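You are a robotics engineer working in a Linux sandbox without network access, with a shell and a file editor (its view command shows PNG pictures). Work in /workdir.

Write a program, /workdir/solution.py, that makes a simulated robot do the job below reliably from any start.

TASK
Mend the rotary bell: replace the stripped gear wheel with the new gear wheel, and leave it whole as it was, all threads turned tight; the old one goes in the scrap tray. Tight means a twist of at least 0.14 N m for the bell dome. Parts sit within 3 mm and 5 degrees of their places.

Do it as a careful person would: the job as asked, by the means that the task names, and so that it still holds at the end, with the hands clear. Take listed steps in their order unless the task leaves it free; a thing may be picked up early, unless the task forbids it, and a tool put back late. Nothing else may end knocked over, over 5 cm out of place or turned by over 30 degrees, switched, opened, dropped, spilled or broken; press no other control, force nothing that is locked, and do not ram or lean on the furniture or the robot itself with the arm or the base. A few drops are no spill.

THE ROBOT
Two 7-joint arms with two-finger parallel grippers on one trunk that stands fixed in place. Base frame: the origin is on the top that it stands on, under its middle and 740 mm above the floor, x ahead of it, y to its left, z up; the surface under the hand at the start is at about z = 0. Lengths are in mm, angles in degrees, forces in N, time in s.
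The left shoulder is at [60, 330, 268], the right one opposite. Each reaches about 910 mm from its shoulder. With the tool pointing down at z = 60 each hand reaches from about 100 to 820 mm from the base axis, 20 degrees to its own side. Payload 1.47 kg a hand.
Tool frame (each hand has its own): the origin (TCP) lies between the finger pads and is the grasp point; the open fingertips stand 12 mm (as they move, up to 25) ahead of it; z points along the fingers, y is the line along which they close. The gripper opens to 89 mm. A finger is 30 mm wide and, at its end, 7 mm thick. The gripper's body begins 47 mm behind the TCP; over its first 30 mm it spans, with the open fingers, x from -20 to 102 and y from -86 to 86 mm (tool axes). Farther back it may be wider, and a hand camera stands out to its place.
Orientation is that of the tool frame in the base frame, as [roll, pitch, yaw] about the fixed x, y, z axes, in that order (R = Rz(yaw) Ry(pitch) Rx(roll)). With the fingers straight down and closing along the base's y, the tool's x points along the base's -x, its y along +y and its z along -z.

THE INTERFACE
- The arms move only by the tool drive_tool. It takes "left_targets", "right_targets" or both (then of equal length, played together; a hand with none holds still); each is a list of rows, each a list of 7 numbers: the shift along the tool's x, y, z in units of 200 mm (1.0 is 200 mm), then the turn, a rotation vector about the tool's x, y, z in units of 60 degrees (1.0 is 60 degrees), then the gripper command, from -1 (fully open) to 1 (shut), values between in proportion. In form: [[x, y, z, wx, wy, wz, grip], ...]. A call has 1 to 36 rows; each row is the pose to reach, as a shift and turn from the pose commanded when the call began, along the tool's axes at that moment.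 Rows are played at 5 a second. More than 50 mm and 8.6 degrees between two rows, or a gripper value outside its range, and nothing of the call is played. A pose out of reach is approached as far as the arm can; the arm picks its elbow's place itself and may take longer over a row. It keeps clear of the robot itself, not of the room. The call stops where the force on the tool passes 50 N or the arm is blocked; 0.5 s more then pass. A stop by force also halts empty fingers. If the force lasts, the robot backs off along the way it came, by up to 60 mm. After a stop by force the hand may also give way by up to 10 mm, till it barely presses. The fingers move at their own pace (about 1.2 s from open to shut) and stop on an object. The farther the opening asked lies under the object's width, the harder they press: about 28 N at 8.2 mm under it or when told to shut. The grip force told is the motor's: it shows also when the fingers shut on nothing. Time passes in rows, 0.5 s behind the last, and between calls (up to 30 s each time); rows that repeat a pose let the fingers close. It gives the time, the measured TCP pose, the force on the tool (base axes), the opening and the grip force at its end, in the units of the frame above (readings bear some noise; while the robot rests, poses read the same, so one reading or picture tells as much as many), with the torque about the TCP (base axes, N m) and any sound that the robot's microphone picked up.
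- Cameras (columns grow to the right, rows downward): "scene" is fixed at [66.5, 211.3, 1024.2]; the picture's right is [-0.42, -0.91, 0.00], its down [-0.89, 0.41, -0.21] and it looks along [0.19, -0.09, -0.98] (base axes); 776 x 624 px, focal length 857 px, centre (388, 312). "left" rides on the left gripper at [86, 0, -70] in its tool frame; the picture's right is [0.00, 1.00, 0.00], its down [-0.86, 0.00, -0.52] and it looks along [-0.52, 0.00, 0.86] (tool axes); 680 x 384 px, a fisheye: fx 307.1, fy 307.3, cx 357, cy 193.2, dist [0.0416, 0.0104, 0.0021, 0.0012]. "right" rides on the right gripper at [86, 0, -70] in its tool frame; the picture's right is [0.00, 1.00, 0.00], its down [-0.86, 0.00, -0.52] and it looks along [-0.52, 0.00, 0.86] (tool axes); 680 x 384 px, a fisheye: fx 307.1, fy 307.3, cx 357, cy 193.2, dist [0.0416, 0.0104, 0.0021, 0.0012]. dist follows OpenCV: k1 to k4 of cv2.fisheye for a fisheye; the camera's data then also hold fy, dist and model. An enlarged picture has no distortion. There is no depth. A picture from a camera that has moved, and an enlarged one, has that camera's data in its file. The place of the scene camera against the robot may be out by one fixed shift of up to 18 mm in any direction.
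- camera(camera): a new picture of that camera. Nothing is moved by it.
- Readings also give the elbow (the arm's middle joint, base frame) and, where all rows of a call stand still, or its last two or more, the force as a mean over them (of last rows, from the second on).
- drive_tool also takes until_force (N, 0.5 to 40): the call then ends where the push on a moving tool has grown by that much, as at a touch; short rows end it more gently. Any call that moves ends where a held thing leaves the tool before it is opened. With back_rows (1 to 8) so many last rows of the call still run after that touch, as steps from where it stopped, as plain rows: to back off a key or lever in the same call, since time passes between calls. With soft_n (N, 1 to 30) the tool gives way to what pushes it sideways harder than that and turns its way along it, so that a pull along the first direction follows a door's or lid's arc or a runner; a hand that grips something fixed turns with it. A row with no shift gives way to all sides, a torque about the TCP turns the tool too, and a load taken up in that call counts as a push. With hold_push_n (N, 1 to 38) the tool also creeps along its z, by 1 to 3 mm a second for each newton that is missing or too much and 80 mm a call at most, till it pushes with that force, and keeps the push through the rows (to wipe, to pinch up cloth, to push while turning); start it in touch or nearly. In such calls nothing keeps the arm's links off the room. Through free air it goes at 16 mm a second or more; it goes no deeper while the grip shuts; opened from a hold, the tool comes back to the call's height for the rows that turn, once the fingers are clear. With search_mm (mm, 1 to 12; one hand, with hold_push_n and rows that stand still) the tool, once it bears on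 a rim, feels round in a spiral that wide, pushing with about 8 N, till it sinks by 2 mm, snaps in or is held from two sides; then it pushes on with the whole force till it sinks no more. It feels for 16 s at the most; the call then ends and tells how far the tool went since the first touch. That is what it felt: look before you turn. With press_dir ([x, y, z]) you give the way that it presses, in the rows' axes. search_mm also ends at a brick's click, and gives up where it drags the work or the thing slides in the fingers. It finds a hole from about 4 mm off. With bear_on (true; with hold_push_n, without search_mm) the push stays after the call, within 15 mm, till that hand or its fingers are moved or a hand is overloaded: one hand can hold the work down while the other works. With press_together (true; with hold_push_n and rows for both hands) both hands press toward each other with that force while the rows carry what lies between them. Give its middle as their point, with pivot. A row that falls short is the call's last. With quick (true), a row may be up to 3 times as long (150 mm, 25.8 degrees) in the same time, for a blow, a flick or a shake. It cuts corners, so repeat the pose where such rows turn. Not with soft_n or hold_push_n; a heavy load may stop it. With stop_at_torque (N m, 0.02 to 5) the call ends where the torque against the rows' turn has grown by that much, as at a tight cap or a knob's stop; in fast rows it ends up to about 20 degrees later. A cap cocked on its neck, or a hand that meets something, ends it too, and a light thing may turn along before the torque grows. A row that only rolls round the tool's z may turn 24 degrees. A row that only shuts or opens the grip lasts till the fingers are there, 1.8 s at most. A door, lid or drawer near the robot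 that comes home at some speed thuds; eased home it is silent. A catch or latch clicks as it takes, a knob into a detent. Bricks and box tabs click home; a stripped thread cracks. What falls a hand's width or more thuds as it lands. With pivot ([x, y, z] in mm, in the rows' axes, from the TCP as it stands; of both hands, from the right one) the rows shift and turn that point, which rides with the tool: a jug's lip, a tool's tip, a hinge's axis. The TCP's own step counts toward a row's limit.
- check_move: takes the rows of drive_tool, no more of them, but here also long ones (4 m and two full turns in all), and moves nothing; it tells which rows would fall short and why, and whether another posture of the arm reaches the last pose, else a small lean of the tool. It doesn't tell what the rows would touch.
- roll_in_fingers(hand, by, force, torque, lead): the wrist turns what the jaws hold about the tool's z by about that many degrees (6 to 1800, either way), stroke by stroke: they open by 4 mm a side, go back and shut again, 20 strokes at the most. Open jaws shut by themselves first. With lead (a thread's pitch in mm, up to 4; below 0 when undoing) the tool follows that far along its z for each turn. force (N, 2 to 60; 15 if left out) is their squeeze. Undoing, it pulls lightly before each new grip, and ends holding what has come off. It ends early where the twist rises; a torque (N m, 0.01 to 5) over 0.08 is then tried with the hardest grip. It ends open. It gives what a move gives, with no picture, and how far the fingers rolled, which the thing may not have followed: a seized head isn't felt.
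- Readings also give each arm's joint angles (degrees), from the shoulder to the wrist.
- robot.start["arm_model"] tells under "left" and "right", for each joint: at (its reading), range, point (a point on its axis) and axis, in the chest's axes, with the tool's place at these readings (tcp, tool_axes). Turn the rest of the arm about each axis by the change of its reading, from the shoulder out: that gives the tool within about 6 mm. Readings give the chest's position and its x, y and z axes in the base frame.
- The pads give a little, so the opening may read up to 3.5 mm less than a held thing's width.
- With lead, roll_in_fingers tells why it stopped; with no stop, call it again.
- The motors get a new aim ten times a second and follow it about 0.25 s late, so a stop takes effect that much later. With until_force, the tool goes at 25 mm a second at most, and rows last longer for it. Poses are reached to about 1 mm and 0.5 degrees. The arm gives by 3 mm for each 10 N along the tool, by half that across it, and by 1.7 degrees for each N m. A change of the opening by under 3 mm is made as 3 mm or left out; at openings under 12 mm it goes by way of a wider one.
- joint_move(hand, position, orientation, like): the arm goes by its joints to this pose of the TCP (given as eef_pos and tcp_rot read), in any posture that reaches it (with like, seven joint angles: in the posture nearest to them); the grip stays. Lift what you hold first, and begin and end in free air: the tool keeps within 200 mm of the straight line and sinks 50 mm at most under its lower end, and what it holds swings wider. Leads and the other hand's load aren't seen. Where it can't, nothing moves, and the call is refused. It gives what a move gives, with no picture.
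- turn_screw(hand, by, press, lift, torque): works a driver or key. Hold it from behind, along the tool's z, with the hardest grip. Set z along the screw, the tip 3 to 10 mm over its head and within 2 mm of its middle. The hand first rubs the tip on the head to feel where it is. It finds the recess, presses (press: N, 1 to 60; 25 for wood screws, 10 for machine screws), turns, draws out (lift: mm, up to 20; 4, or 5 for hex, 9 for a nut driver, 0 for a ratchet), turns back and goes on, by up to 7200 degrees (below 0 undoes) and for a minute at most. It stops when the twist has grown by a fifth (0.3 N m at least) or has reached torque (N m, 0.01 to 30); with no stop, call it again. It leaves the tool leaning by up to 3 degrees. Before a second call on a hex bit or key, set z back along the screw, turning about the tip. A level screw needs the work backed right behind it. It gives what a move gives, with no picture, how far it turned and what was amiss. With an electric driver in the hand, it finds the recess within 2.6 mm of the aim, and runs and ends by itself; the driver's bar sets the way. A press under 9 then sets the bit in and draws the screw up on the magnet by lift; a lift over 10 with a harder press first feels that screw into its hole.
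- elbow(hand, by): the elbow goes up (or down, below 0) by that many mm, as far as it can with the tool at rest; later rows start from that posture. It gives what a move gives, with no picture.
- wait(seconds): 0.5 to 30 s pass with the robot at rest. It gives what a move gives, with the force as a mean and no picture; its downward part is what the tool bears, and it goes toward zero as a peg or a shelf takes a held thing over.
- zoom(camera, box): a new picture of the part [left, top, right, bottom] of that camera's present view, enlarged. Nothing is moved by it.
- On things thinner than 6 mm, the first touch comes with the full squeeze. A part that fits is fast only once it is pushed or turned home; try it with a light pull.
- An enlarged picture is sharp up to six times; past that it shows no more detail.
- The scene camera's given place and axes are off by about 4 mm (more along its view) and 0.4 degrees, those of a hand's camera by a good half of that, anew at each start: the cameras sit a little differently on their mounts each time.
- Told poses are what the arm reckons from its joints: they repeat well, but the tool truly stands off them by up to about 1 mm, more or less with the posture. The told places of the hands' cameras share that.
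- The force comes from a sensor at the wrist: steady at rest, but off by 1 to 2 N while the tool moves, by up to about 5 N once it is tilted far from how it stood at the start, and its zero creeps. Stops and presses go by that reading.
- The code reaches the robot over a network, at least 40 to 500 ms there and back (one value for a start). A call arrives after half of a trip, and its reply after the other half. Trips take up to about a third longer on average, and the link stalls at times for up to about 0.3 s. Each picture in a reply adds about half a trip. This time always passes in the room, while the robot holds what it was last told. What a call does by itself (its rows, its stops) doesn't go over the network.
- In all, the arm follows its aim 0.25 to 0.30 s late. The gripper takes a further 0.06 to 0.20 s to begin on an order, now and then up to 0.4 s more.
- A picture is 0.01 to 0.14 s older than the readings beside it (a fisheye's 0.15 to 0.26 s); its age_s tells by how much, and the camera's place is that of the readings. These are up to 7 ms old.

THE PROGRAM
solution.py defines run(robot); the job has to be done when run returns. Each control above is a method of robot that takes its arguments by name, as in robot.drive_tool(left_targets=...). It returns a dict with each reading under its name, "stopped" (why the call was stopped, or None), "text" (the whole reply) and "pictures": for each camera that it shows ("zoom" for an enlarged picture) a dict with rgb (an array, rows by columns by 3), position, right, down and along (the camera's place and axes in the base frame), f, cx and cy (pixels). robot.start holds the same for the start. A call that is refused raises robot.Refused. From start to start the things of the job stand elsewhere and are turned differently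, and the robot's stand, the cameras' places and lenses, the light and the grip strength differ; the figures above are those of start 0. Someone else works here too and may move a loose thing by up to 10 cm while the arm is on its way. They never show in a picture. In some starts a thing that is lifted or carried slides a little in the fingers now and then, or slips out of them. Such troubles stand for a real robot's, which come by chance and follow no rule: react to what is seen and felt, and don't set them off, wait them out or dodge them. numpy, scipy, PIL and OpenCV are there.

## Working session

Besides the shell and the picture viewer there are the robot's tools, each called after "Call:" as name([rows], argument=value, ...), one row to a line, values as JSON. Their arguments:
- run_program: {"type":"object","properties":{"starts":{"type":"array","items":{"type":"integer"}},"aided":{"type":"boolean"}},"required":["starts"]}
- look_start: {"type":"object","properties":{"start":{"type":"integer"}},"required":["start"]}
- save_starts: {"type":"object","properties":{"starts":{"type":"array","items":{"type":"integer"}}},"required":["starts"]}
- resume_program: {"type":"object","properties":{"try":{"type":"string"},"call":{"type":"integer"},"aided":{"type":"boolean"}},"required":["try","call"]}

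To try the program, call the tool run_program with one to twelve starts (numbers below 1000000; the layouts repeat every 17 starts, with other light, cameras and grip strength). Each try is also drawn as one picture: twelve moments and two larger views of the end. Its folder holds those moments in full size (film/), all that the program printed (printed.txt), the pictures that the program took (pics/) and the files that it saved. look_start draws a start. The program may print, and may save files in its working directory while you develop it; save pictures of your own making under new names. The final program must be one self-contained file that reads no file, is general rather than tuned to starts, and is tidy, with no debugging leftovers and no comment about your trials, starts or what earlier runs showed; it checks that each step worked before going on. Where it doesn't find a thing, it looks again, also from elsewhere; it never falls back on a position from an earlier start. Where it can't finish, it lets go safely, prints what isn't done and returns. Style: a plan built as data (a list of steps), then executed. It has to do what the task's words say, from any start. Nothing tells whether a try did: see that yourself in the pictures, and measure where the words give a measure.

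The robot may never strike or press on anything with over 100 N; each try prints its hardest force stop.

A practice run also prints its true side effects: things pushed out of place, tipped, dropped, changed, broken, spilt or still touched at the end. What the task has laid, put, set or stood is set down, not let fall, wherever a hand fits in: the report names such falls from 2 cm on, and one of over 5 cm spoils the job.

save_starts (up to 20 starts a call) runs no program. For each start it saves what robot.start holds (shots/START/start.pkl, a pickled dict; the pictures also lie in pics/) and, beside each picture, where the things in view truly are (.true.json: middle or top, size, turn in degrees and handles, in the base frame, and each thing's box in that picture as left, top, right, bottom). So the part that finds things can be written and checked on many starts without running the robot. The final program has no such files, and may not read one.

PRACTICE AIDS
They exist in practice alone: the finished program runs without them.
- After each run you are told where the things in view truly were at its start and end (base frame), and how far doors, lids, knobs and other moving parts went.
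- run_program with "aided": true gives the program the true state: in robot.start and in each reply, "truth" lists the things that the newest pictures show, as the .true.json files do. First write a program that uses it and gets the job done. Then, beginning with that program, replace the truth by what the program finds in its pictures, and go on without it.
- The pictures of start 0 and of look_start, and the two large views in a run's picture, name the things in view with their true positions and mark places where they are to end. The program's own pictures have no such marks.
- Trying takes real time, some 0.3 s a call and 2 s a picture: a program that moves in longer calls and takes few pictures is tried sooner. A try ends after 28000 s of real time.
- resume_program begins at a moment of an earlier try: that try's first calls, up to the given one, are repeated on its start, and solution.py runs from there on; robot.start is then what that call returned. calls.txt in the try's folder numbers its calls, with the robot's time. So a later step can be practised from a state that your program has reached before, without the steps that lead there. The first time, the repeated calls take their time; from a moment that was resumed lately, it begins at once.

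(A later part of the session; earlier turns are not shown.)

```bash
cd /workdir; ls; ls dev dev/src; wc -l dev/src/*.py; cat dev/src/a_geometry.py dev/src/b_shapes.py
```

```text
dev
pics
runs
shots
solution.py
start0
dev:
ba.py
build.sh
cals.pkl
dbg.py
geo.py
lg.sh
mont.py
old
shapefit.py
shapefit1.py
shapefit2.py
sol.py
src
t_dome.py
t_drops.py
t_gear.py
t_hand.py
t_lying.py
t_stand.py
t_survey.py
t_x.py
util.py
vt.py
x_drop.py
x_reach.py
x_search.py
xlib.py

dev/src:
a_geometry.py
b_shapes.py
c_vision.py
d_survey.py
e_arm.py
f_job.py
   94 dev/src/a_geometry.py
  139 dev/src/b_shapes.py
  206 dev/src/c_vision.py
   84 dev/src/d_survey.py
  149 dev/src/e_arm.py
  615 dev/src/f_job.py
 1287 total
"""Mend the rotary bell: swap its stripped gear wheel for the new one.

The left arm does the whole job and finds everything with its hand camera.
Lengths are in mm, angles in degrees, forces in N and twists in N m.
"""
import math
from dataclasses import dataclass
from itertools import combinations
from typing import Callable

import cv2
import numpy as np
from scipy.ndimage import map_coordinates
from scipy.spatial.transform import Rotation


# ------------------------------------------------------------------ geometry

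def turn(x=0.0, y=0.0, z=0.0):
    """The rotation matrix of a rotation vector."""
    return Rotation.from_rotvec([x, y, z], degrees=True).as_matrix()


def turn_vector(matrix):
    return Rotation.from_matrix(matrix).as_rotvec(degrees=True)


def wrap(angle, period=360.0):
    """The same angle, as near to zero as the period allows."""
    return (angle + period / 2) % period - period / 2


def heading(angle):
    """The level unit vector at this yaw."""
    return np.array([math.cos(math.radians(angle)), math.sin(math.radians(angle)), 0.0])


def distance(a, b):
    """The level distance between two points."""
    return math.hypot(a[0] - b[0], a[1] - b[1])


class Pose:
    """A rigid frame: origin p and axes R."""

    def __init__(self, p=(0, 0, 0), R=None):
        self.p = np.array(p, float)
        self.R = np.eye(3) if R is None else np.array(R, float)

    def __matmul__(self, other):
        return Pose(self.apply(other.p), self.R @ other.R)

    def apply(self, points):
        return np.asarray(points, float) @ self.R.T + self.p

    def inverse(self):
        return Pose(-self.R.T @ self.p, self.R.T)

    def shifted(self, shift):
        return Pose(self.p + shift, self.R)

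    def raised(self, rise):
        return self.shifted([0, 0, rise])

    def at_height(self, z):
        return self.raised(z - self.p[2])

    def spun(self, angle):
        return Pose(self.p, turn(z=angle) @ self.R)

    @property
    def yaw(self):
        return math.degrees(math.atan2(self.R[1, 0], self.R[0, 0]))

    @property
    def tilt(self):
        return math.degrees(math.acos(min(1.0, self.R[2, 2])))


def upright(point, yaw=0.0):
    return Pose(point, turn(z=yaw))


def hand_pose(point, yaw):
    """The tool pointing straight down; its camera stands out opposite to heading(yaw)."""
    return Pose(point, turn(z=yaw) @ np.diag([-1.0, 1.0, -1.0]))


def fingertip_lead(opening):
    """How far the fingertips stand ahead of the TCP at this opening."""
    return float(np.interp(opening, [0, 12, 20, 30, 40, 58, 70, 89],
                           [24.6, 25.3, 25.6, 25.1, 24.4, 21.7, 18.8, 12.3]))


# -------------------------------------------------------------------- shapes
# An outline gives the edges of a thing that an eye sees, as rows of
# [point, tangent] in the thing's own frame (origin in the middle of its foot).

def arc(radius, z, facing=0.0, span=180.0, count=32, centre=(0, 0)):
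    angles = np.radians(facing + span * ((2 * np.arange(count) + 1) / count - 1))
    cos, sin, zero = np.cos(angles), np.sin(angles), np.zeros(count)
    return np.stack([centre[0] + radius * cos, centre[1] + radius * sin, zero + z,
                     -sin, cos, zero], axis=1)


def line(start, end, count):
    start, end = np.array(start, float), np.array(end, float)
    points = start + np.outer((np.arange(count) + 0.5) / count, end - start)
    return np.hstack([points, np.tile((end - start) / np.linalg.norm(end - start), (count, 1))])


def bearing(eye, centre=(0, 0)):
    return math.degrees(math.atan2(eye[1] - centre[1], eye[0] - centre[0]))


def flanks(radius, low, high, eye, count=4, centre=(0, 0)):
    """The two contour lines of an upright cylinder."""
    side = math.degrees(math.acos(min(1.0, radius / max(distance(eye, centre), 1e-6))))
    feet = [np.array([*centre, 0]) + radius * heading(bearing(eye, centre) + s) for s in (side, -side)]
    return np.vstack([line(foot + [0, 0, low], foot + [0, 0, high], count) for foot in feet])


def slant(eye):
    """The angle between a thing's axis and the line to the eye."""
    return math.degrees(math.atan2(math.hypot(eye[0], eye[1]), eye[2]))


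def dome_outline(eye):
    """The rim of the skirt and the contour of the half ellipsoid above it."""
    radii, middle = np.array([28.93, 28.93, 18.0]), np.array([0, 0, 10.2])
    ray = (eye - middle) / radii
    reach = np.linalg.norm(ray)
    across = heading(bearing(eye) + 90)
    up = np.cross(ray / reach, across)
    angles = np.radians(np.linspace(-8, 188, 90))[:, None]
    rim = np.cos(angles) * across + np.sin(angles) * up
    points = middle + radii * (ray / reach ** 2 + math.sqrt(1 - 1 / reach ** 2) * rim)
    tangents = radii * (np.cos(angles) * up - np.sin(angles) * across) / radii[0]
    return np.vstack([np.hstack([points, tangents]), arc(radii[0], 0, bearing(eye), 68 if eye[2] > 0 else 180, 64)])


def collar_outline(eye):
    near = bearing(eye)
    edges = np.vstack([arc(6.0, 7.57, near + 180, 80, 28), arc(6.0, 0.2, near, 70, 26),
                       arc(3.42, 8.0, near, 110, 22), flanks(6.0, 0.8, 7.4, eye, 4 if slant(eye) < 50 else 12)])
    return edges if eye[2] > 4 else edges * [1, 1, -1, 1, 1, -1] + [0, 0, 8, 0, 0, 0]


def bar_edges(z):
    """The rim of the striker's bar at this height."""
    edges = []
    for side in (-1, 1):
        edges += [arc(5.5, z, 90 - 90 * side, 90, 12, (17.05 * side, 0)), arc(7.95, z, 90 * side, 42, 8)]
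        edges += [line([6.5 * end, 5.5 * side, z], [17 * end, 5.5 * side, z], 8) for end in (-1, 1)]
    return np.vstack(edges)


BAR_TOP, BAR_UNDERSIDE = bar_edges(15.3), bar_edges(11.9)


def striker_outline(eye):
    """Its bar lies along x, with a washer on each end, and stands on a long pinion."""
    near = bearing(eye)
    if slant(eye) < 50:
        edges = [arc(3.0, 15.3, near, 80, 10)]
        for side in (-1, 1):
            centre = (17.05 * side, 0)
            edges += [arc(5.3, 17.0, centre=centre), arc(2.14, 17.0, count=14, centre=centre),
                      arc(7.95, 15.3, 90 * side, 42, 10)]
        return np.vstack(edges)
    face, back = (BAR_TOP, BAR_UNDERSIDE) if eye[2] > 13.5 else (BAR_UNDERSIDE, BAR_TOP)
    edges = [face, back[back[:, 1] * eye[1] > 0], flanks(4.6, 0.5, 8 if eye[2] > 13.5 else 11, eye, 8)]
    return np.vstack(edges + [arc(4.3, 0, near, 70, 10) if slant(eye) < 105 else arc(2.8, 0, count=20)])


TOOTH_PITCH = 360 / 26


def gear_teeth(z):
    edges = []
    for angle in np.arange(26) * TOOTH_PITCH:
        out, across, level = heading(angle), heading(angle + 90), np.array([0, 0, z])
        edges += [arc(10.37, z, angle, count=1), arc(8.89, z, angle + TOOTH_PITCH / 2, count=1)]
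        edges += [line(level + 9.0 * out + 0.71 * side * across, level + 10.0 * out + 0.47 * side * across, 1)
                  for side in (-1, 1)]
    return np.vstack(edges)


GEAR_TOP, GEAR_UNDERSIDE = gear_teeth(11.0), gear_teeth(5.1)


def gear_outline(eye):
    """The toothed wheel, its bore and, seen from the side, the small pinion that it stands on."""
    face, back, end = (GEAR_TOP, GEAR_UNDERSIDE, 11.0) if eye[2] > 8 else (GEAR_UNDERSIDE, GEAR_TOP, 0.0)
    edges = [face, back[back[:, :3] @ heading(bearing(eye)) > 7.5], arc(2.27, end, count=24)]
    if 50 < slant(eye) < 130:
        edges += [flanks(10.1, 5.3, 10.8, eye, 16), flanks(5.2, 0.2, 3, eye, 8), arc(5.0, 0, bearing(eye), 60, 24)]
    return np.vstack(edges)


def peg_outline(eye, height, centre=(0, 0)):
    return np.vstack([arc(1.52, height, count=16, centre=centre), arc(2.2, 0, bearing(eye, centre), 70, 8, centre),
                      flanks(2.2, 0.3, height - 0.8, eye, round(height), centre)])


BOARD_TOP = 10.0
PEGS = {"low peg": (-51.3, 3.2), "middle peg": (-9.7, 5.2), "tall peg": (44.6, 10.2)}


def board_outline(eye):
    """The top face, with its length along x, and the pegs on it (place along x, height)."""
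    edges = []
    for side in (-1, 1):
        edges += [line([-66, 29.8 * side, BOARD_TOP], [66, 29.8 * side, BOARD_TOP], 40),
                  line([69.9 * side, -26, BOARD_TOP], [69.9 * side, 26, BOARD_TOP], 24)]
    for along, height in PEGS.values():
        edges.append(peg_outline(eye, height, (along, 0)) + [0, 0, BOARD_TOP, 0, 0, 0])
    return np.vstack(edges)


POST_TOP = 84.8


def base_outline(eye):
    """The opened bell, with x toward the gear's pin: rim, lever rivet and tip of the post."""
    return np.vstack([arc(25.96, 57.76, 66, 140, 60), arc(24.55, 57.76, 66, 140, 40),
                      arc(2.07, 57.7, count=30, centre=(-9.2, -10.05)), arc(1.54, POST_TOP, count=16)])


def base_and_collar_outline(eye):
    return np.vstack([base_outline(eye), collar_outline(eye - [0, 0, 71]) + [0, 0, 71, 0, 0, 0]])
```

```bash
cd /workdir; cat dev/src/c_vision.py dev/src/d_survey.py
```

```text
# -------------------------------------------------------------------- vision

CAMERA_MOUNT = Pose([85.8, 0, -70.7], turn(y=-31.13) @ turn(z=90))


class View:
    """A picture of the hand camera and the pose it was taken from."""

    def __init__(self, picture, correction, opening):
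        axes = np.array([picture["right"], picture["down"], picture["along"]], float).T
        self.told = Pose(picture["position"], Rotation.from_matrix(axes).as_matrix())
        self.tool = self.told @ CAMERA_MOUNT.inverse()
        self.camera = self.told @ correction
        self.opening = opening
        self.focal = np.array([picture["f"], picture.get("fy", picture["f"])], float)
        self.centre = np.array([picture["cx"], picture["cy"]], float) - 0.5
        self.distortion = picture["dist"] if picture.get("model") == "fisheye" else None
        self.rgb = np.asarray(picture["rgb"], np.float32)
        smooth = cv2.GaussianBlur(np.log(self.rgb + 20), (0, 0), 1.5)
        dv, du = np.gradient(smooth, axis=(0, 1))
        self.tensor = np.stack([(du * du).sum(2), 2 * (du * dv).sum(2), (dv * dv).sum(2)], axis=-1)
        self.grain = max(float(np.median(np.sqrt(self.tensor[..., 0] + self.tensor[..., 2]))), 1e-3)

    def project(self, points, camera=None):
        camera = camera or self.camera
        local = (points - camera.p) @ camera.R
        plane = local[..., :2] / np.maximum(local[..., 2:], 1e-3)
        if self.distortion is not None:
            radius = np.linalg.norm(plane, axis=-1, keepdims=True) + 1e-9
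            angle = np.arctan(radius)
            plane = plane * angle * np.polyval([*self.distortion[::-1], 1], angle ** 2) / radius
        return plane * self.focal + self.centre

    def scale(self, point):
        """Pixels to the millimetre at this point."""
        return self.focal[0] / np.linalg.norm(point - self.camera.p)

    def sees(self, points):
        """Which points lie in the picture and are not behind a finger."""
        pixels = self.project(points)
        inside = ((pixels > 4) & (pixels < np.array(self.rgb.shape[1::-1]) - 5)).all(axis=-1)
        x, y, z = np.moveaxis(self.tool.inverse().apply(points) - CAMERA_MOUNT.p, -1, 0)
        enters = (CAMERA_MOUNT.p[0] - 16) / np.maximum(-x, 1e-3)
        leaves = np.minimum((fingertip_lead(self.opening) + 1.5 - CAMERA_MOUNT.p[2]) / np.maximum(z, 1e-3), 1)
        return inside & ((enters > leaves) | (np.abs(y) * leaves < self.opening / 2 - 0.2))

    def edges(self, outline, pose):
        """The outline's points in sight (thing's frame) and their normals in the picture."""
        edges = outline(pose.inverse().apply(self.camera.p))
        edges = edges[self.sees(pose.apply(edges[:, :3]))]
        along = (self.project(pose.apply(edges[:, :3] + 0.1 * edges[:, 3:]))
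                 - self.project(pose.apply(edges[:, :3])))
        along /= np.linalg.norm(along, axis=1, keepdims=True) + 1e-9
        return edges[:, :3], along[:, ::-1] * [1, -1]

    def evidence(self, tensor, nu, nv):
        """The contrast across this normal, and from 0 to 1 how much it looks like such an edge."""
        uu, uv, vv = np.moveaxis(tensor, -1, 0)
        across = np.sqrt(np.maximum(uu * nu * nu + uv * nu * nv + vv * nv * nv, 0))
        along = np.sqrt(np.maximum(uu * nv * nv - uv * nu * nv + vv * nu * nu, 0))
        excess = np.maximum(across - 1.5 * along, 0)
        return across, excess / (excess + 1.5 * self.grain)

    def nearest_edges(self, pixels, normals, reach):
        """For each pixel, the offset along its normal to the likeliest edge, and that edge's weight."""
        offsets = np.arange(-math.ceil(reach) - 1, math.ceil(reach) + 1.5)
        samples = pixels[:, None] + offsets[None, :, None] * normals[:, None]
        tensor = np.stack([map_coordinates(self.tensor[..., k], [samples[..., 1], samples[..., 0]],
                                           order=1, mode="nearest") for k in range(3)], axis=-1)
        across, weight = self.evidence(tensor, normals[:, :1], normals[:, 1:])
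        before, here, after = across[:, :-2], across[:, 1:-1], across[:, 2:]
        weight = weight[:, 1:-1] * ((here >= before) & (here > after))
        offset = offsets[1:-1] + 0.5 * (before - after) / np.minimum(before - 2 * here + after, -1e-9)
        best = np.arange(len(pixels)), np.argmax(weight / (1 + np.minimum(offset / reach, 9) ** 2), axis=1)
        return np.clip(offset[best], -reach - 1, reach + 1), weight[best]


@dataclass
class Fit:
    pose: Pose
    score: float
    camera_change: Pose


def grid(*spans, step):
    """All shifts within these half-widths along x, y and z."""
    axes = [np.arange(-round(span / step), round(span / step) + 1) * step for span in spans]
    return np.stack(np.meshgrid(*axes), axis=-1).reshape(-1, 3)


def scan(view, outline, poses, shifts, step):
    """For each pose, how well its outline lies on edges at the best shift, and the pose so shifted."""
    blur = max(1.0, 0.5 * step * view.scale(poses[0].p))
    directions = np.radians(np.arange(12) * 15.0)
    maps = np.stack([cv2.GaussianBlur(view.evidence(view.tensor, math.cos(a), math.sin(a))[1], (0, 0), blur)
                     for a in directions])
    maps[:, [0, -1], :] = maps[:, :, [0, -1]] = 0
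    limit = np.array(maps.shape[:0:-1]) - 1
    found = []
    for pose in poses:
        points, normals = view.edges(outline, pose)
        if len(points) < 12:
            found.append((0.0, pose))
            continue
        bins = np.round(np.degrees(np.arctan2(normals[:, 1], normals[:, 0])) / 15).astype(int) % 12
        pixels = np.clip(np.round(view.project(pose.apply(points) + shifts[:, None])), 0, limit).astype(int)
        scores = maps[bins, pixels[..., 1], pixels[..., 0]].mean(axis=1)
        found.append((scores.max(), pose.shifted(shifts[scores.argmax()])))
    return found


def match(view, outline, poses, spans, spread, step=0.5, axes=np.eye(3), expected=None):
    """The best fit of an outline within these spans of any of the poses."""
    found = sorted(scan(view, outline, poses, grid(*spans, step=step) @ axes.T, step), key=lambda item: -item[0])
    fits = [refine([view], outline, pose, spread, axes, expected=expected) for _, pose in found[:4]]
    return max(fits, key=lambda fit: fit.score)


def refine(views, outline, pose, spread, axes=np.eye(3), expected=None,
           camera_spread=(0,) * 6, camera_shift=(0, 0, 0), reaches=(0.8, 0.5, 0.35, 0.25, 0.25)):
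    """Pulls an outline onto the edges in the views.

    spread tells how far the pose may lie from the expected one in shift and
    turn along the axes; camera_spread does so for the camera on its mount.
    """
    spread = np.array([*spread, *camera_spread], float)
    free = np.flatnonzero(spread)
    origin = expected or pose
    state = np.array([*(axes.T @ (pose.p - origin.p)), *(axes.T @ turn_vector(pose.R @ origin.R.T)),
                      *camera_shift, 0, 0, 0])

    def unpack(x):
        return (Pose(origin.p + axes @ x[:3], turn(*(axes @ x[3:6])) @ origin.R),
                Pose(x[6:9], turn(*x[9:])))

    def misfit(x):
        moved, change = unpack(x)
        return np.concatenate([
            ((view.project(moved.apply(points), view.camera @ change) - targets) * normals).sum(axis=1) / scale
            for view, scale, points, normals, targets in matches])

    for reach in reaches:
        pose, change = unpack(state)
        matches, weights = [], []
        for view in views:
            points, normals = view.edges(outline, pose)
            pixels, scale = view.project(pose.apply(points), view.camera @ change), view.scale(pose.p)
            offsets, weight = view.nearest_edges(pixels, normals, max(reach * scale, 2.0))
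            matches.append((view, scale, points, normals, pixels + offsets[:, None] * normals))
            weights.append(weight)
        weights = np.concatenate(weights)
        if len(weights) < 12:
            return Fit(pose, 0.0, change)
        errors = misfit(state)
        slopes = np.stack([(misfit(state + 0.01 * np.eye(12)[k]) - errors) / 0.01 for k in free], axis=1)
        for _ in range(4):
            trust = 6000 * len(views) / len(weights) * weights / (1 + (3 * errors / reach) ** 2)
            step = -np.linalg.solve((slopes.T * trust) @ slopes + np.diag(spread[free] ** -2),
                                    slopes.T @ (trust * errors) + state[free] * spread[free] ** -2)
            state[free] += step
            errors = errors + slopes @ step
    tolerance = max(0.15, 1.2 / views[0].scale(pose.p))
    pose, change = unpack(state)
    return Fit(pose, float(np.mean(weights * np.exp(-0.5 * (errors / tolerance) ** 2))), change)


def triangulate(views, points):
    """The place nearest to the rays from each view's camera through its point."""
    rays = [(point - view.camera.p) / np.linalg.norm(point - view.camera.p) for view, point in zip(views, points)]
    across = [np.eye(3) - np.outer(ray, ray) for ray in rays]
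    return np.linalg.solve(sum(across), sum(plane @ point for plane, point in zip(across, points)))


def match_in_views(views, outline, poses, span):
    """The best fit, at any height, that the views agree on within this span of any of the poses."""
    found = list(zip(*[scan(view, outline, poses, grid(span, span, 0, step=0.8), 0.8) for view in views]))
    found.sort(key=lambda sightings: -sum(score for score, _ in sightings))
    starts = []
    for sightings in found[:3]:
        points = [pose.p for _, pose in sightings]
        starts += [Pose(triangulate(pair, chosen), sightings[0][1].R)
                   for pair, chosen in zip(combinations(views, 2), combinations(points, 2))]
    spread = (3, 3, 3, 8, 8, 8)
    fits = [refine(views, outline, start, spread, reaches=(1.5, 1.0, 0.6, 0.4)) for start in starts]
    return refine(views, outline, max(fits, key=lambda fit: fit.score).pose, spread)


def calibrate(views, outline, guess):
    """Finds a round thing and the camera's unknown place on its mount from views at several yaws."""
    depths = np.arange(-18, 18.1, 1.5)
    scans = []
    for view in views:
        ray = (guess.p - view.camera.p) / (guess.p - view.camera.p)[2]
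        scans.append(scan(view, outline, [guess.shifted(ray * depth) for depth in depths],
                          grid(16, 16, 0, step=0.6), 0.6))
    fits = []
    for index in np.argsort([-sum(score for score, _ in level) for level in zip(*scans)])[:4]:
        slopes = np.vstack([np.hstack([np.eye(3)[:, :2], -view.camera.R]) for view in views])
        seen = np.concatenate([found[index][1].p - guess.p for found in scans])
        answer = np.linalg.lstsq(slopes, seen, rcond=None)[0]
        fits.append(refine(views, outline, guess.shifted([*answer[:2], 0]), (9, 9, 0, 0, 0, 0),
                           camera_spread=(2.5, 2.5, 4, 0.05, 0.05, 0.05), camera_shift=answer[2:],
                           reaches=(1.5, 1.0, 0.6, 0.4, 0.3)))
    return max(fits, key=lambda fit: fit.score)


# -------------------------------------------------------------- colour survey

CELL = 2.0
MAP_X, MAP_Y = np.arange(-20, 640, CELL), np.arange(-460, 580, CELL)
MAP_POINTS = np.stack(np.meshgrid(MAP_X, MAP_Y, [0.0], indexing="ij"), axis=-1)[:, :, 0]

# Each tint is (log red/green, log blue/green) less that of the table top, and a tolerance.
TINTS = {"table": ((0.0, 0.0), 0.11), "pale": ((0.29, -0.27), 0.17), "wood": ((0.55, -0.65), 0.24),
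         "red": ((1.45, -0.2), 0.6), "brass": ((0.53, -1.3), 0.4), "brown": ((0.7, -0.77), 0.25)}


def disc(radius):
    cells = np.arange(-int(radius / CELL), int(radius / CELL) + 1) * CELL
    return (np.hypot(*np.meshgrid(cells, cells)) <= radius).astype(np.uint8)


def share_within(mask, radius):
    """For each cell, the share of the cells within this radius that are in the mask."""
    return cv2.filter2D(mask.astype(np.float32), -1, disc(radius) / disc(radius).sum())


def clearance(mask):
    """For each cell, how far it is to the nearest cell in the mask."""
    return CELL * np.minimum(cv2.distanceTransform((~mask).astype(np.uint8), cv2.DIST_L2, 5), 500)


def map_cell(points):
    cells = np.round((np.asarray(points)[..., :2] - MAP_POINTS[0, 0, :2]) / CELL).astype(int)
    return tuple(np.moveaxis(np.clip(cells, 0, [len(MAP_X) - 1, len(MAP_Y) - 1]), -1, 0))


def map_box(pose, length, width):
    return (np.abs(pose.inverse().apply(MAP_POINTS)[..., :2]) < [length / 2, width / 2]).all(axis=-1)


def map_range(point):
    return np.linalg.norm(MAP_POINTS[..., :2] - point[:2], axis=-1)


class TopView:
    """A wide view laid flat on the level plane at height z."""

    def __init__(self, view, z):
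        points = MAP_POINTS + [0, 0, z]
        local = view.camera.inverse().apply(points)
        self.seen = (view.sees(points) & (local[..., 2] > 0.6 * np.linalg.norm(local, axis=-1))
                     & (local[..., 1] < 0.07 * local[..., 2]))
        pixels = view.project(points).astype(np.float32)
        rgb = cv2.remap(cv2.GaussianBlur(view.rgb, (0, 0), 0.7), pixels[..., 0], pixels[..., 1], cv2.INTER_LINEAR)
        red, green, blue = np.moveaxis(np.log(rgb + 4), -1, 0)
        colour = np.stack([red - green, blue - green, green], axis=-1)
        blueness = (blue - red)[self.seen]
        self.colour = colour - np.median(colour[self.seen][blueness >= np.percentile(blueness, 60)], axis=0)

    def mask(self, tint):
        centre, tolerance = TINTS[tint]
        darkest, brightest = {"table": (-0.7, 0.4), "pale": (-0.1, 2.0)}.get(tint, (-1.6, 1.0))
        return (self.seen & (np.linalg.norm(self.colour[..., :2] - centre, axis=-1) < tolerance)
                & (self.colour[..., 2] > darkest) & (self.colour[..., 2] < brightest))

    def spots(self, tint, radius):
        """The middles of small patches of this tint, the likeliest first; sheets and boxes are left out."""
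        mask = self.mask(tint)
        _, labels, sizes, _ = cv2.connectedComponentsWithStats(mask.astype(np.uint8), connectivity=4)
        mask &= sizes[labels, cv2.CC_STAT_AREA] * CELL ** 2 < 8 * radius ** 2 + 1200
        inner, outer = 0.85 * radius, 1.7 * radius + 6
        score = share_within(mask, inner) - np.abs(share_within(mask, outer) * outer ** 2 / radius ** 2 - 1) / 3
        score = cv2.GaussianBlur(score, (0, 0), 0.15 * radius / CELL + 0.5)
        peaks = (score > 0.3) & (score == cv2.dilate(score, disc(2 * radius)))
        return MAP_POINTS[peaks][np.argsort(-score[peaks])]

    def oblong(self, tint, length, width):
        """The pose (x along its length) of a wholly seen patch of this tint and size, or None."""
        mask = cv2.morphologyEx(self.mask(tint).astype(np.uint8), cv2.MORPH_CLOSE, disc(4))
        mask = cv2.morphologyEx(mask, cv2.MORPH_OPEN, disc(4))
        margin = clearance(~self.seen)
        for contour in cv2.findContours(mask, cv2.RETR_EXTERNAL, cv2.CHAIN_APPROX_NONE)[0]:
            (column, row), sides, angle = cv2.minAreaRect(contour)
            misfit = abs(max(sides) * CELL - length) / length + abs(min(sides) * CELL - width) / width
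            if misfit < 0.35 and margin[contour[:, 0, 1], contour[:, 0, 0]].min() > 2 * CELL:
                return upright(MAP_POINTS[round(row), round(column)], 90 * (sides[0] > sides[1]) - angle)
        return None
```

```bash
cd /workdir; cat dev/src/e_arm.py; cat dev/dbg.py dev/build.sh dev/lg.sh
```

```text
# ----------------------------------------------------------------------- arm

class Mishap(Exception):
    """Something went wrong that another try may put right."""


class Arm:
    """One arm, with a running estimate (aim) of the pose that it is commanded to."""

    def __init__(self, robot, side):
        self.robot, self.side = robot, side
        self.reading = robot.start
        self.aim = self.pose
        self.jaw = self.opening
        self.held_width = None

    def read(self, name):
        return np.array(self.reading[f"{self.side}_{name}"], float)

    @property
    def pose(self):
        return Pose(self.read("eef_pos"), Rotation.from_euler("xyz", self.read("tcp_rot"), degrees=True).as_matrix())

    @property
    def yaw(self):
        """The hand's yaw, counted on as the last joint is wound."""
        wound = self.read("joint angles")[6] + 165
        return wound + wrap(self.aim.yaw + 180 - wound)

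    @property
    def opening(self):
        return float(self.read("opening"))

    @property
    def force(self):
        return self.read("wrist_force")

    @property
    def stopped(self):
        return self.reading["stopped"] or ""

    def row(self, pose):
        step = self.aim.inverse() @ pose
        values = [*(step.p / 200), *(turn_vector(step.R) / 60), np.clip(1 - 2 * self.jaw / 89, -1, 1)]
        return [round(float(value), 6) for value in values]

    def follow(self, path, loaded=False, **options):
        """Plays these poses; under load the arm is meant to stand off its aim."""
        start, goal = self.aim, path[-1]
        self.reading = self.robot.drive_tool(**{f"{self.side}_targets": [self.row(pose) for pose in path]}, **options)
        reached = self.pose
        if "row's line" in self.stopped and np.linalg.norm(goal.p - start.p) > 1:
            way = goal.p - start.p
            self.aim = Pose(start.p + way * np.clip((reached.p - start.p) @ way / (way @ way), 0, 1), reached.R)
        elif self.stopped or (not loaded and np.linalg.norm(reached.p - goal.p) > 4):
            self.aim = reached
        else:
            trust = 0.0 if loaded else 0.6
            self.aim = Pose(goal.p + trust * (reached.p - goal.p),
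                            turn(*(trust * turn_vector(reached.R @ goal.R.T))) @ goal.R)
        if self.held_width and self.opening < self.held_width - 4:
            self.held_width = None
            raise Mishap("the part slipped out of the fingers")

    def drive(self, goal, step=40.0, settle=1, **options):
        """A straight move that may end early, at a touch."""
        start = self.aim
        shift, twist = goal.p - start.p, turn_vector(goal.R @ start.R.T)
        count = min(36 - settle, max(1, math.ceil(max(np.linalg.norm(shift) / step, np.linalg.norm(twist) / 8))))
        path = [Pose(start.p + share * shift, turn(*(share * twist)) @ start.R)
                for share in np.arange(1, count + 1) / count]
        self.follow(path + [goal] * settle, **options)

    def move(self, goal, step=40.0, **options):
        """A straight move that has to arrive."""
        for _ in range(3):
            self.drive(goal, step, **options)
            if np.linalg.norm(self.pose.p - goal.p) < 3 and "left the tool" not in self.stopped:
                return
            if "force" in self.stopped or "blocked" in self.stopped:
                break
        raise Mishap(f"the hand did not get to {np.round(goal.p)}: {self.stopped or 'out of reach'}")

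    def centre_on(self, goal, tolerance=0.45):
        """Corrects what a move has left over."""
        for _ in range(3):
            if np.linalg.norm(self.pose.p - goal.p) < tolerance:
                return
            self.drive(goal)

    def swing(self, yaw):
        """Rolls the hand about its own axis to this yaw."""
        for _ in range(5):
            angle = float(np.clip(yaw - self.yaw, -170, 170))
            if abs(angle) < 8:
                return
            count = math.ceil(abs(angle) / 20)
            self.follow([self.aim @ Pose(R=turn(z=-angle * k / count)) for k in range(1, count + 1)])
        raise Mishap("the wrist did not turn")

    def grip(self, opening):
        self.jaw, self.held_width = opening, None
        self.follow([self.aim], loaded=True)
        if self.read("grasp_force") < 5:
            self.jaw = self.opening

    def screw(self, centre, angle, lead, step, rise=0.0, **options):
        """Turns about the upright through this point, following a thread's lead, offset upward by rise."""
        axis = upright(centre)
        start = axis.inverse() @ self.aim
        turns = np.linspace(0, angle, math.ceil(abs(angle) / step) + 1)
        self.follow([axis @ upright([0, 0, rise + lead * part / 360], part) @ start for part in [*turns, angle]],
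                    loaded=True, **options)

    def roll(self, **options):
        self.reading = self.robot.roll_in_fingers(hand=self.side, **options)
        self.aim, self.jaw, self.held_width = self.pose, self.opening, None

    def reaches(self, point, yaw):
        """Whether the hand can roll to this yaw and then go to this point."""
        roll = [0.0, 0.0, float(self.yaw - yaw) / 60]
        row = self.row(hand_pose(point, yaw))
        rows = [[0.0, 0.0, 0.0, *roll, row[6]], [*row[:3], *roll, row[6]]]
        return "every row is in reach" in self.robot.check_move(**{f"{self.side}_targets": rows})["text"]

    def feel_for_hole(self):
        """Lets the held part feel round on a rim till it sinks, then takes the load off."""
        level = self.aim.R
        self.follow([self.aim] * 2, loaded=True, hold_push_n=4, search_mm=3)
        self.drive(Pose(self.pose.p, level), step=3, loaded=True)

    def press(self, floor, limit):
        """Pushes down, yielding sideways, till the TCP is at the floor, something snaps or the push is at the limit.

        Ends without load where the tool got to, and tells whether a snap was heard.
        """
        zero, lean, snapped = self.force, np.zeros(2), False
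        level = self.aim.R
        for _ in range(30):
            push = self.force - zero
            if snapped or push[2] > limit or self.pose.p[2] < floor:
                break
            lean += 0.08 * push[:2]
            self.drive(self.aim.shifted([*(0.15 * push[:2] + lean), -1.5]), step=0.8, settle=2, loaded=True)
            snapped = "snap" in self.reading["text"]
        self.drive(Pose(self.pose.p, level), step=3, loaded=True)
        return snapped or "snap" in self.reading["text"]




# ===================== practice logging (not part of the final program)
import sys as _sys, builtins as _b, traceback as _tb
from PIL import Image as _Image
np.set_printoptions(suppress=True, linewidth=200)
_log = open('log.txt', 'w', buffering=1)
_S = dict(n=0, t=0, truth={}, fit=0, shop=None)
def L(*a): _b.print(f"[{_S['n']} t={_S['t']}]", *a, file=_log)
def print(*a): L('PRINT', *a); _b.print(f"[{_S['n']}]", *a)
def _ps(p): return f'{np.round(p.p,2)} yaw {p.yaw:.1f} tilt {p.tilt:.1f}' if p else 'None'
_NAMES = ('bell dome','retaining collar','bell striker','stripped gear wheel','new gear wheel','scrap tray','bell parts board')
class _Robot:
    def __init__(s, r): s._r = r; s.start = r.start; s.Refused = r.Refused
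    def __getattr__(s, name):
        f = getattr(s._r, name)
        def call(**kw):
            _S['n'] += 1
            r = f(**kw); _S['t'] = r.get('t', _S['t'])
            who = '>'.join(fr.name for fr in _tb.extract_stack()[-6:-1] if fr.name not in ('follow', 'attempt', 'run', '_attempt', 'transfer', '<module>', '_run', '_run_code'))
            if 'left_eef_pos' in r:
                rows = kw.get('left_targets', [])
                o = {k: v for k, v in kw.items() if 'targets' not in k and k != 'hand'}
                ex = [l.replace(' (left hand)', '').replace('the force on the tool changed by as much as was asked', 'TOUCH').replace("; the commanded pose now lies", ';;').split(';;')[0][:170] for l in r['text'].split('\n') if not l.startswith(('left_', 'right_', 'chest', 't:', 'stops so far', 'left joints', 'right joints')) and l.strip()]
                L(who, len(rows), o or '', 'pos', r['left_eef_pos'], 'rot', r['left_tcp_rot'], 'F', r['left_wrist_force'], 'Tz', r['left_ft_torque'][2], 'op', r['left_opening'], r['left_grasp_force'], ex or '')
            elif name == 'check_move': L(who, 'check', r['text'][:90].replace('\n', ' '))
            else: L(who, name)
            for t in r.get('truth', []) if isinstance(r.get('truth', []), list) else []:
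                if t['name'] in _NAMES:
                    v = (t['centre'], t['yaw'], t['tilt'])
                    if _S['truth'].get(t['name']) != v: L('      TRUTH', t['name'], *v)
                    _S['truth'][t['name']] = v
            return r
        return call
def _draw(view, outline, fit, tag):
    im = np.clip((view.rgb / 255) ** 0.7 * 255, 0, 255).astype(np.uint8).copy()
    pts, n = view.edges(outline, fit.pose)
    for a in view.project(fit.pose.apply(pts), view.camera @ fit.camera_change):
        if np.abs(a).max() < 1e4: cv2.circle(im, (int(a[0] * 16), int(a[1] * 16)), 20, (0, 255, 0), -1, cv2.LINE_AA, 4)
    cv2.putText(im, f'{tag} {fit.score:.2f}', (5, 26), 0, 0.9, (255, 255, 0), 2)
    _S['fit'] += 1
    _Image.fromarray(im).save(f"fit_{_S['n']:03d}_{_S['fit']:03d}.jpg", quality=80)
_match = match
def match(view, outline, *a, **k):
    f = _match(view, outline, *a, **k); who = _tb.extract_stack()[-2].name
    L('   FIT', who, outline.__name__, _ps(f.pose), f'score {f.score:.2f}'); _draw(view, outline, f, f"{_S['n']} {who}")
    return f
_sih = Workshop.sight_in_hand
def _sih2(s):
    a = s.grasp; _sih(s); g = s.grasp
    L('   GRASP', s.held.name, np.round(a.p, 2), '->', np.round(g.p, 2), 'lean', np.round(np.degrees(g.R[:2, 2]), 1), 'turn', np.round(turn_vector(g.R @ a.R.T), 1))
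Workshop.sight_in_hand = _sih2
_attempt = attempt
def attempt(shop, words, *a):
    L('=====', words); _S['shop'] = shop
    ok = _attempt(shop, words, *a)
    L('   STATE cal', np.round(shop.correction.p, 2), np.round(turn_vector(shop.correction.R), 2), 'bell', _ps(shop.bell), 'board', _ps(shop.board), 'tray', _ps(shop.tray))
    return ok
_run = run
def run(robot):
    try: _run(_Robot(robot))
    except Exception: L(_tb.format_exc()); raise
    _b.print('calls', _S['n'], 't', _S['t'])
#!/bin/bash
# build.sh [extra files...] : concatenates the sources into solution.py
cd /workdir
cat dev/src/*.py > dev/sol.py
cat dev/sol.py "$@" > solution.py
#!/bin/bash
# lg.sh RUN FROM TO [WIDTH] [T] : compact log of calls FROM..TO (T keeps the truth)
awk -v a=$2 -v b=$3 '{ if (match($0,/^\[[0-9]+/)) n=substr($0,2,RLENGTH-1)+0; if (n>=a && n<=b) print }' /workdir/runs/$1/log.txt | if [ -n "$5" ]; then cat; else grep -v TRUTH; fi | sed -E 's/ t=[0-9.]+\]/]/; s/>move>drive/>mv/; s/set_down>//; s/rot \[[^]]*, ([-0-9.]+)\]/yaw \1/; s/close_view zoom/z/; s/ +/ /g; s/_outline//; s/\{.until_force.: /{uf /' | grep -v '>z$' | grep -v STATE | cut -c1-${4:-200}
```

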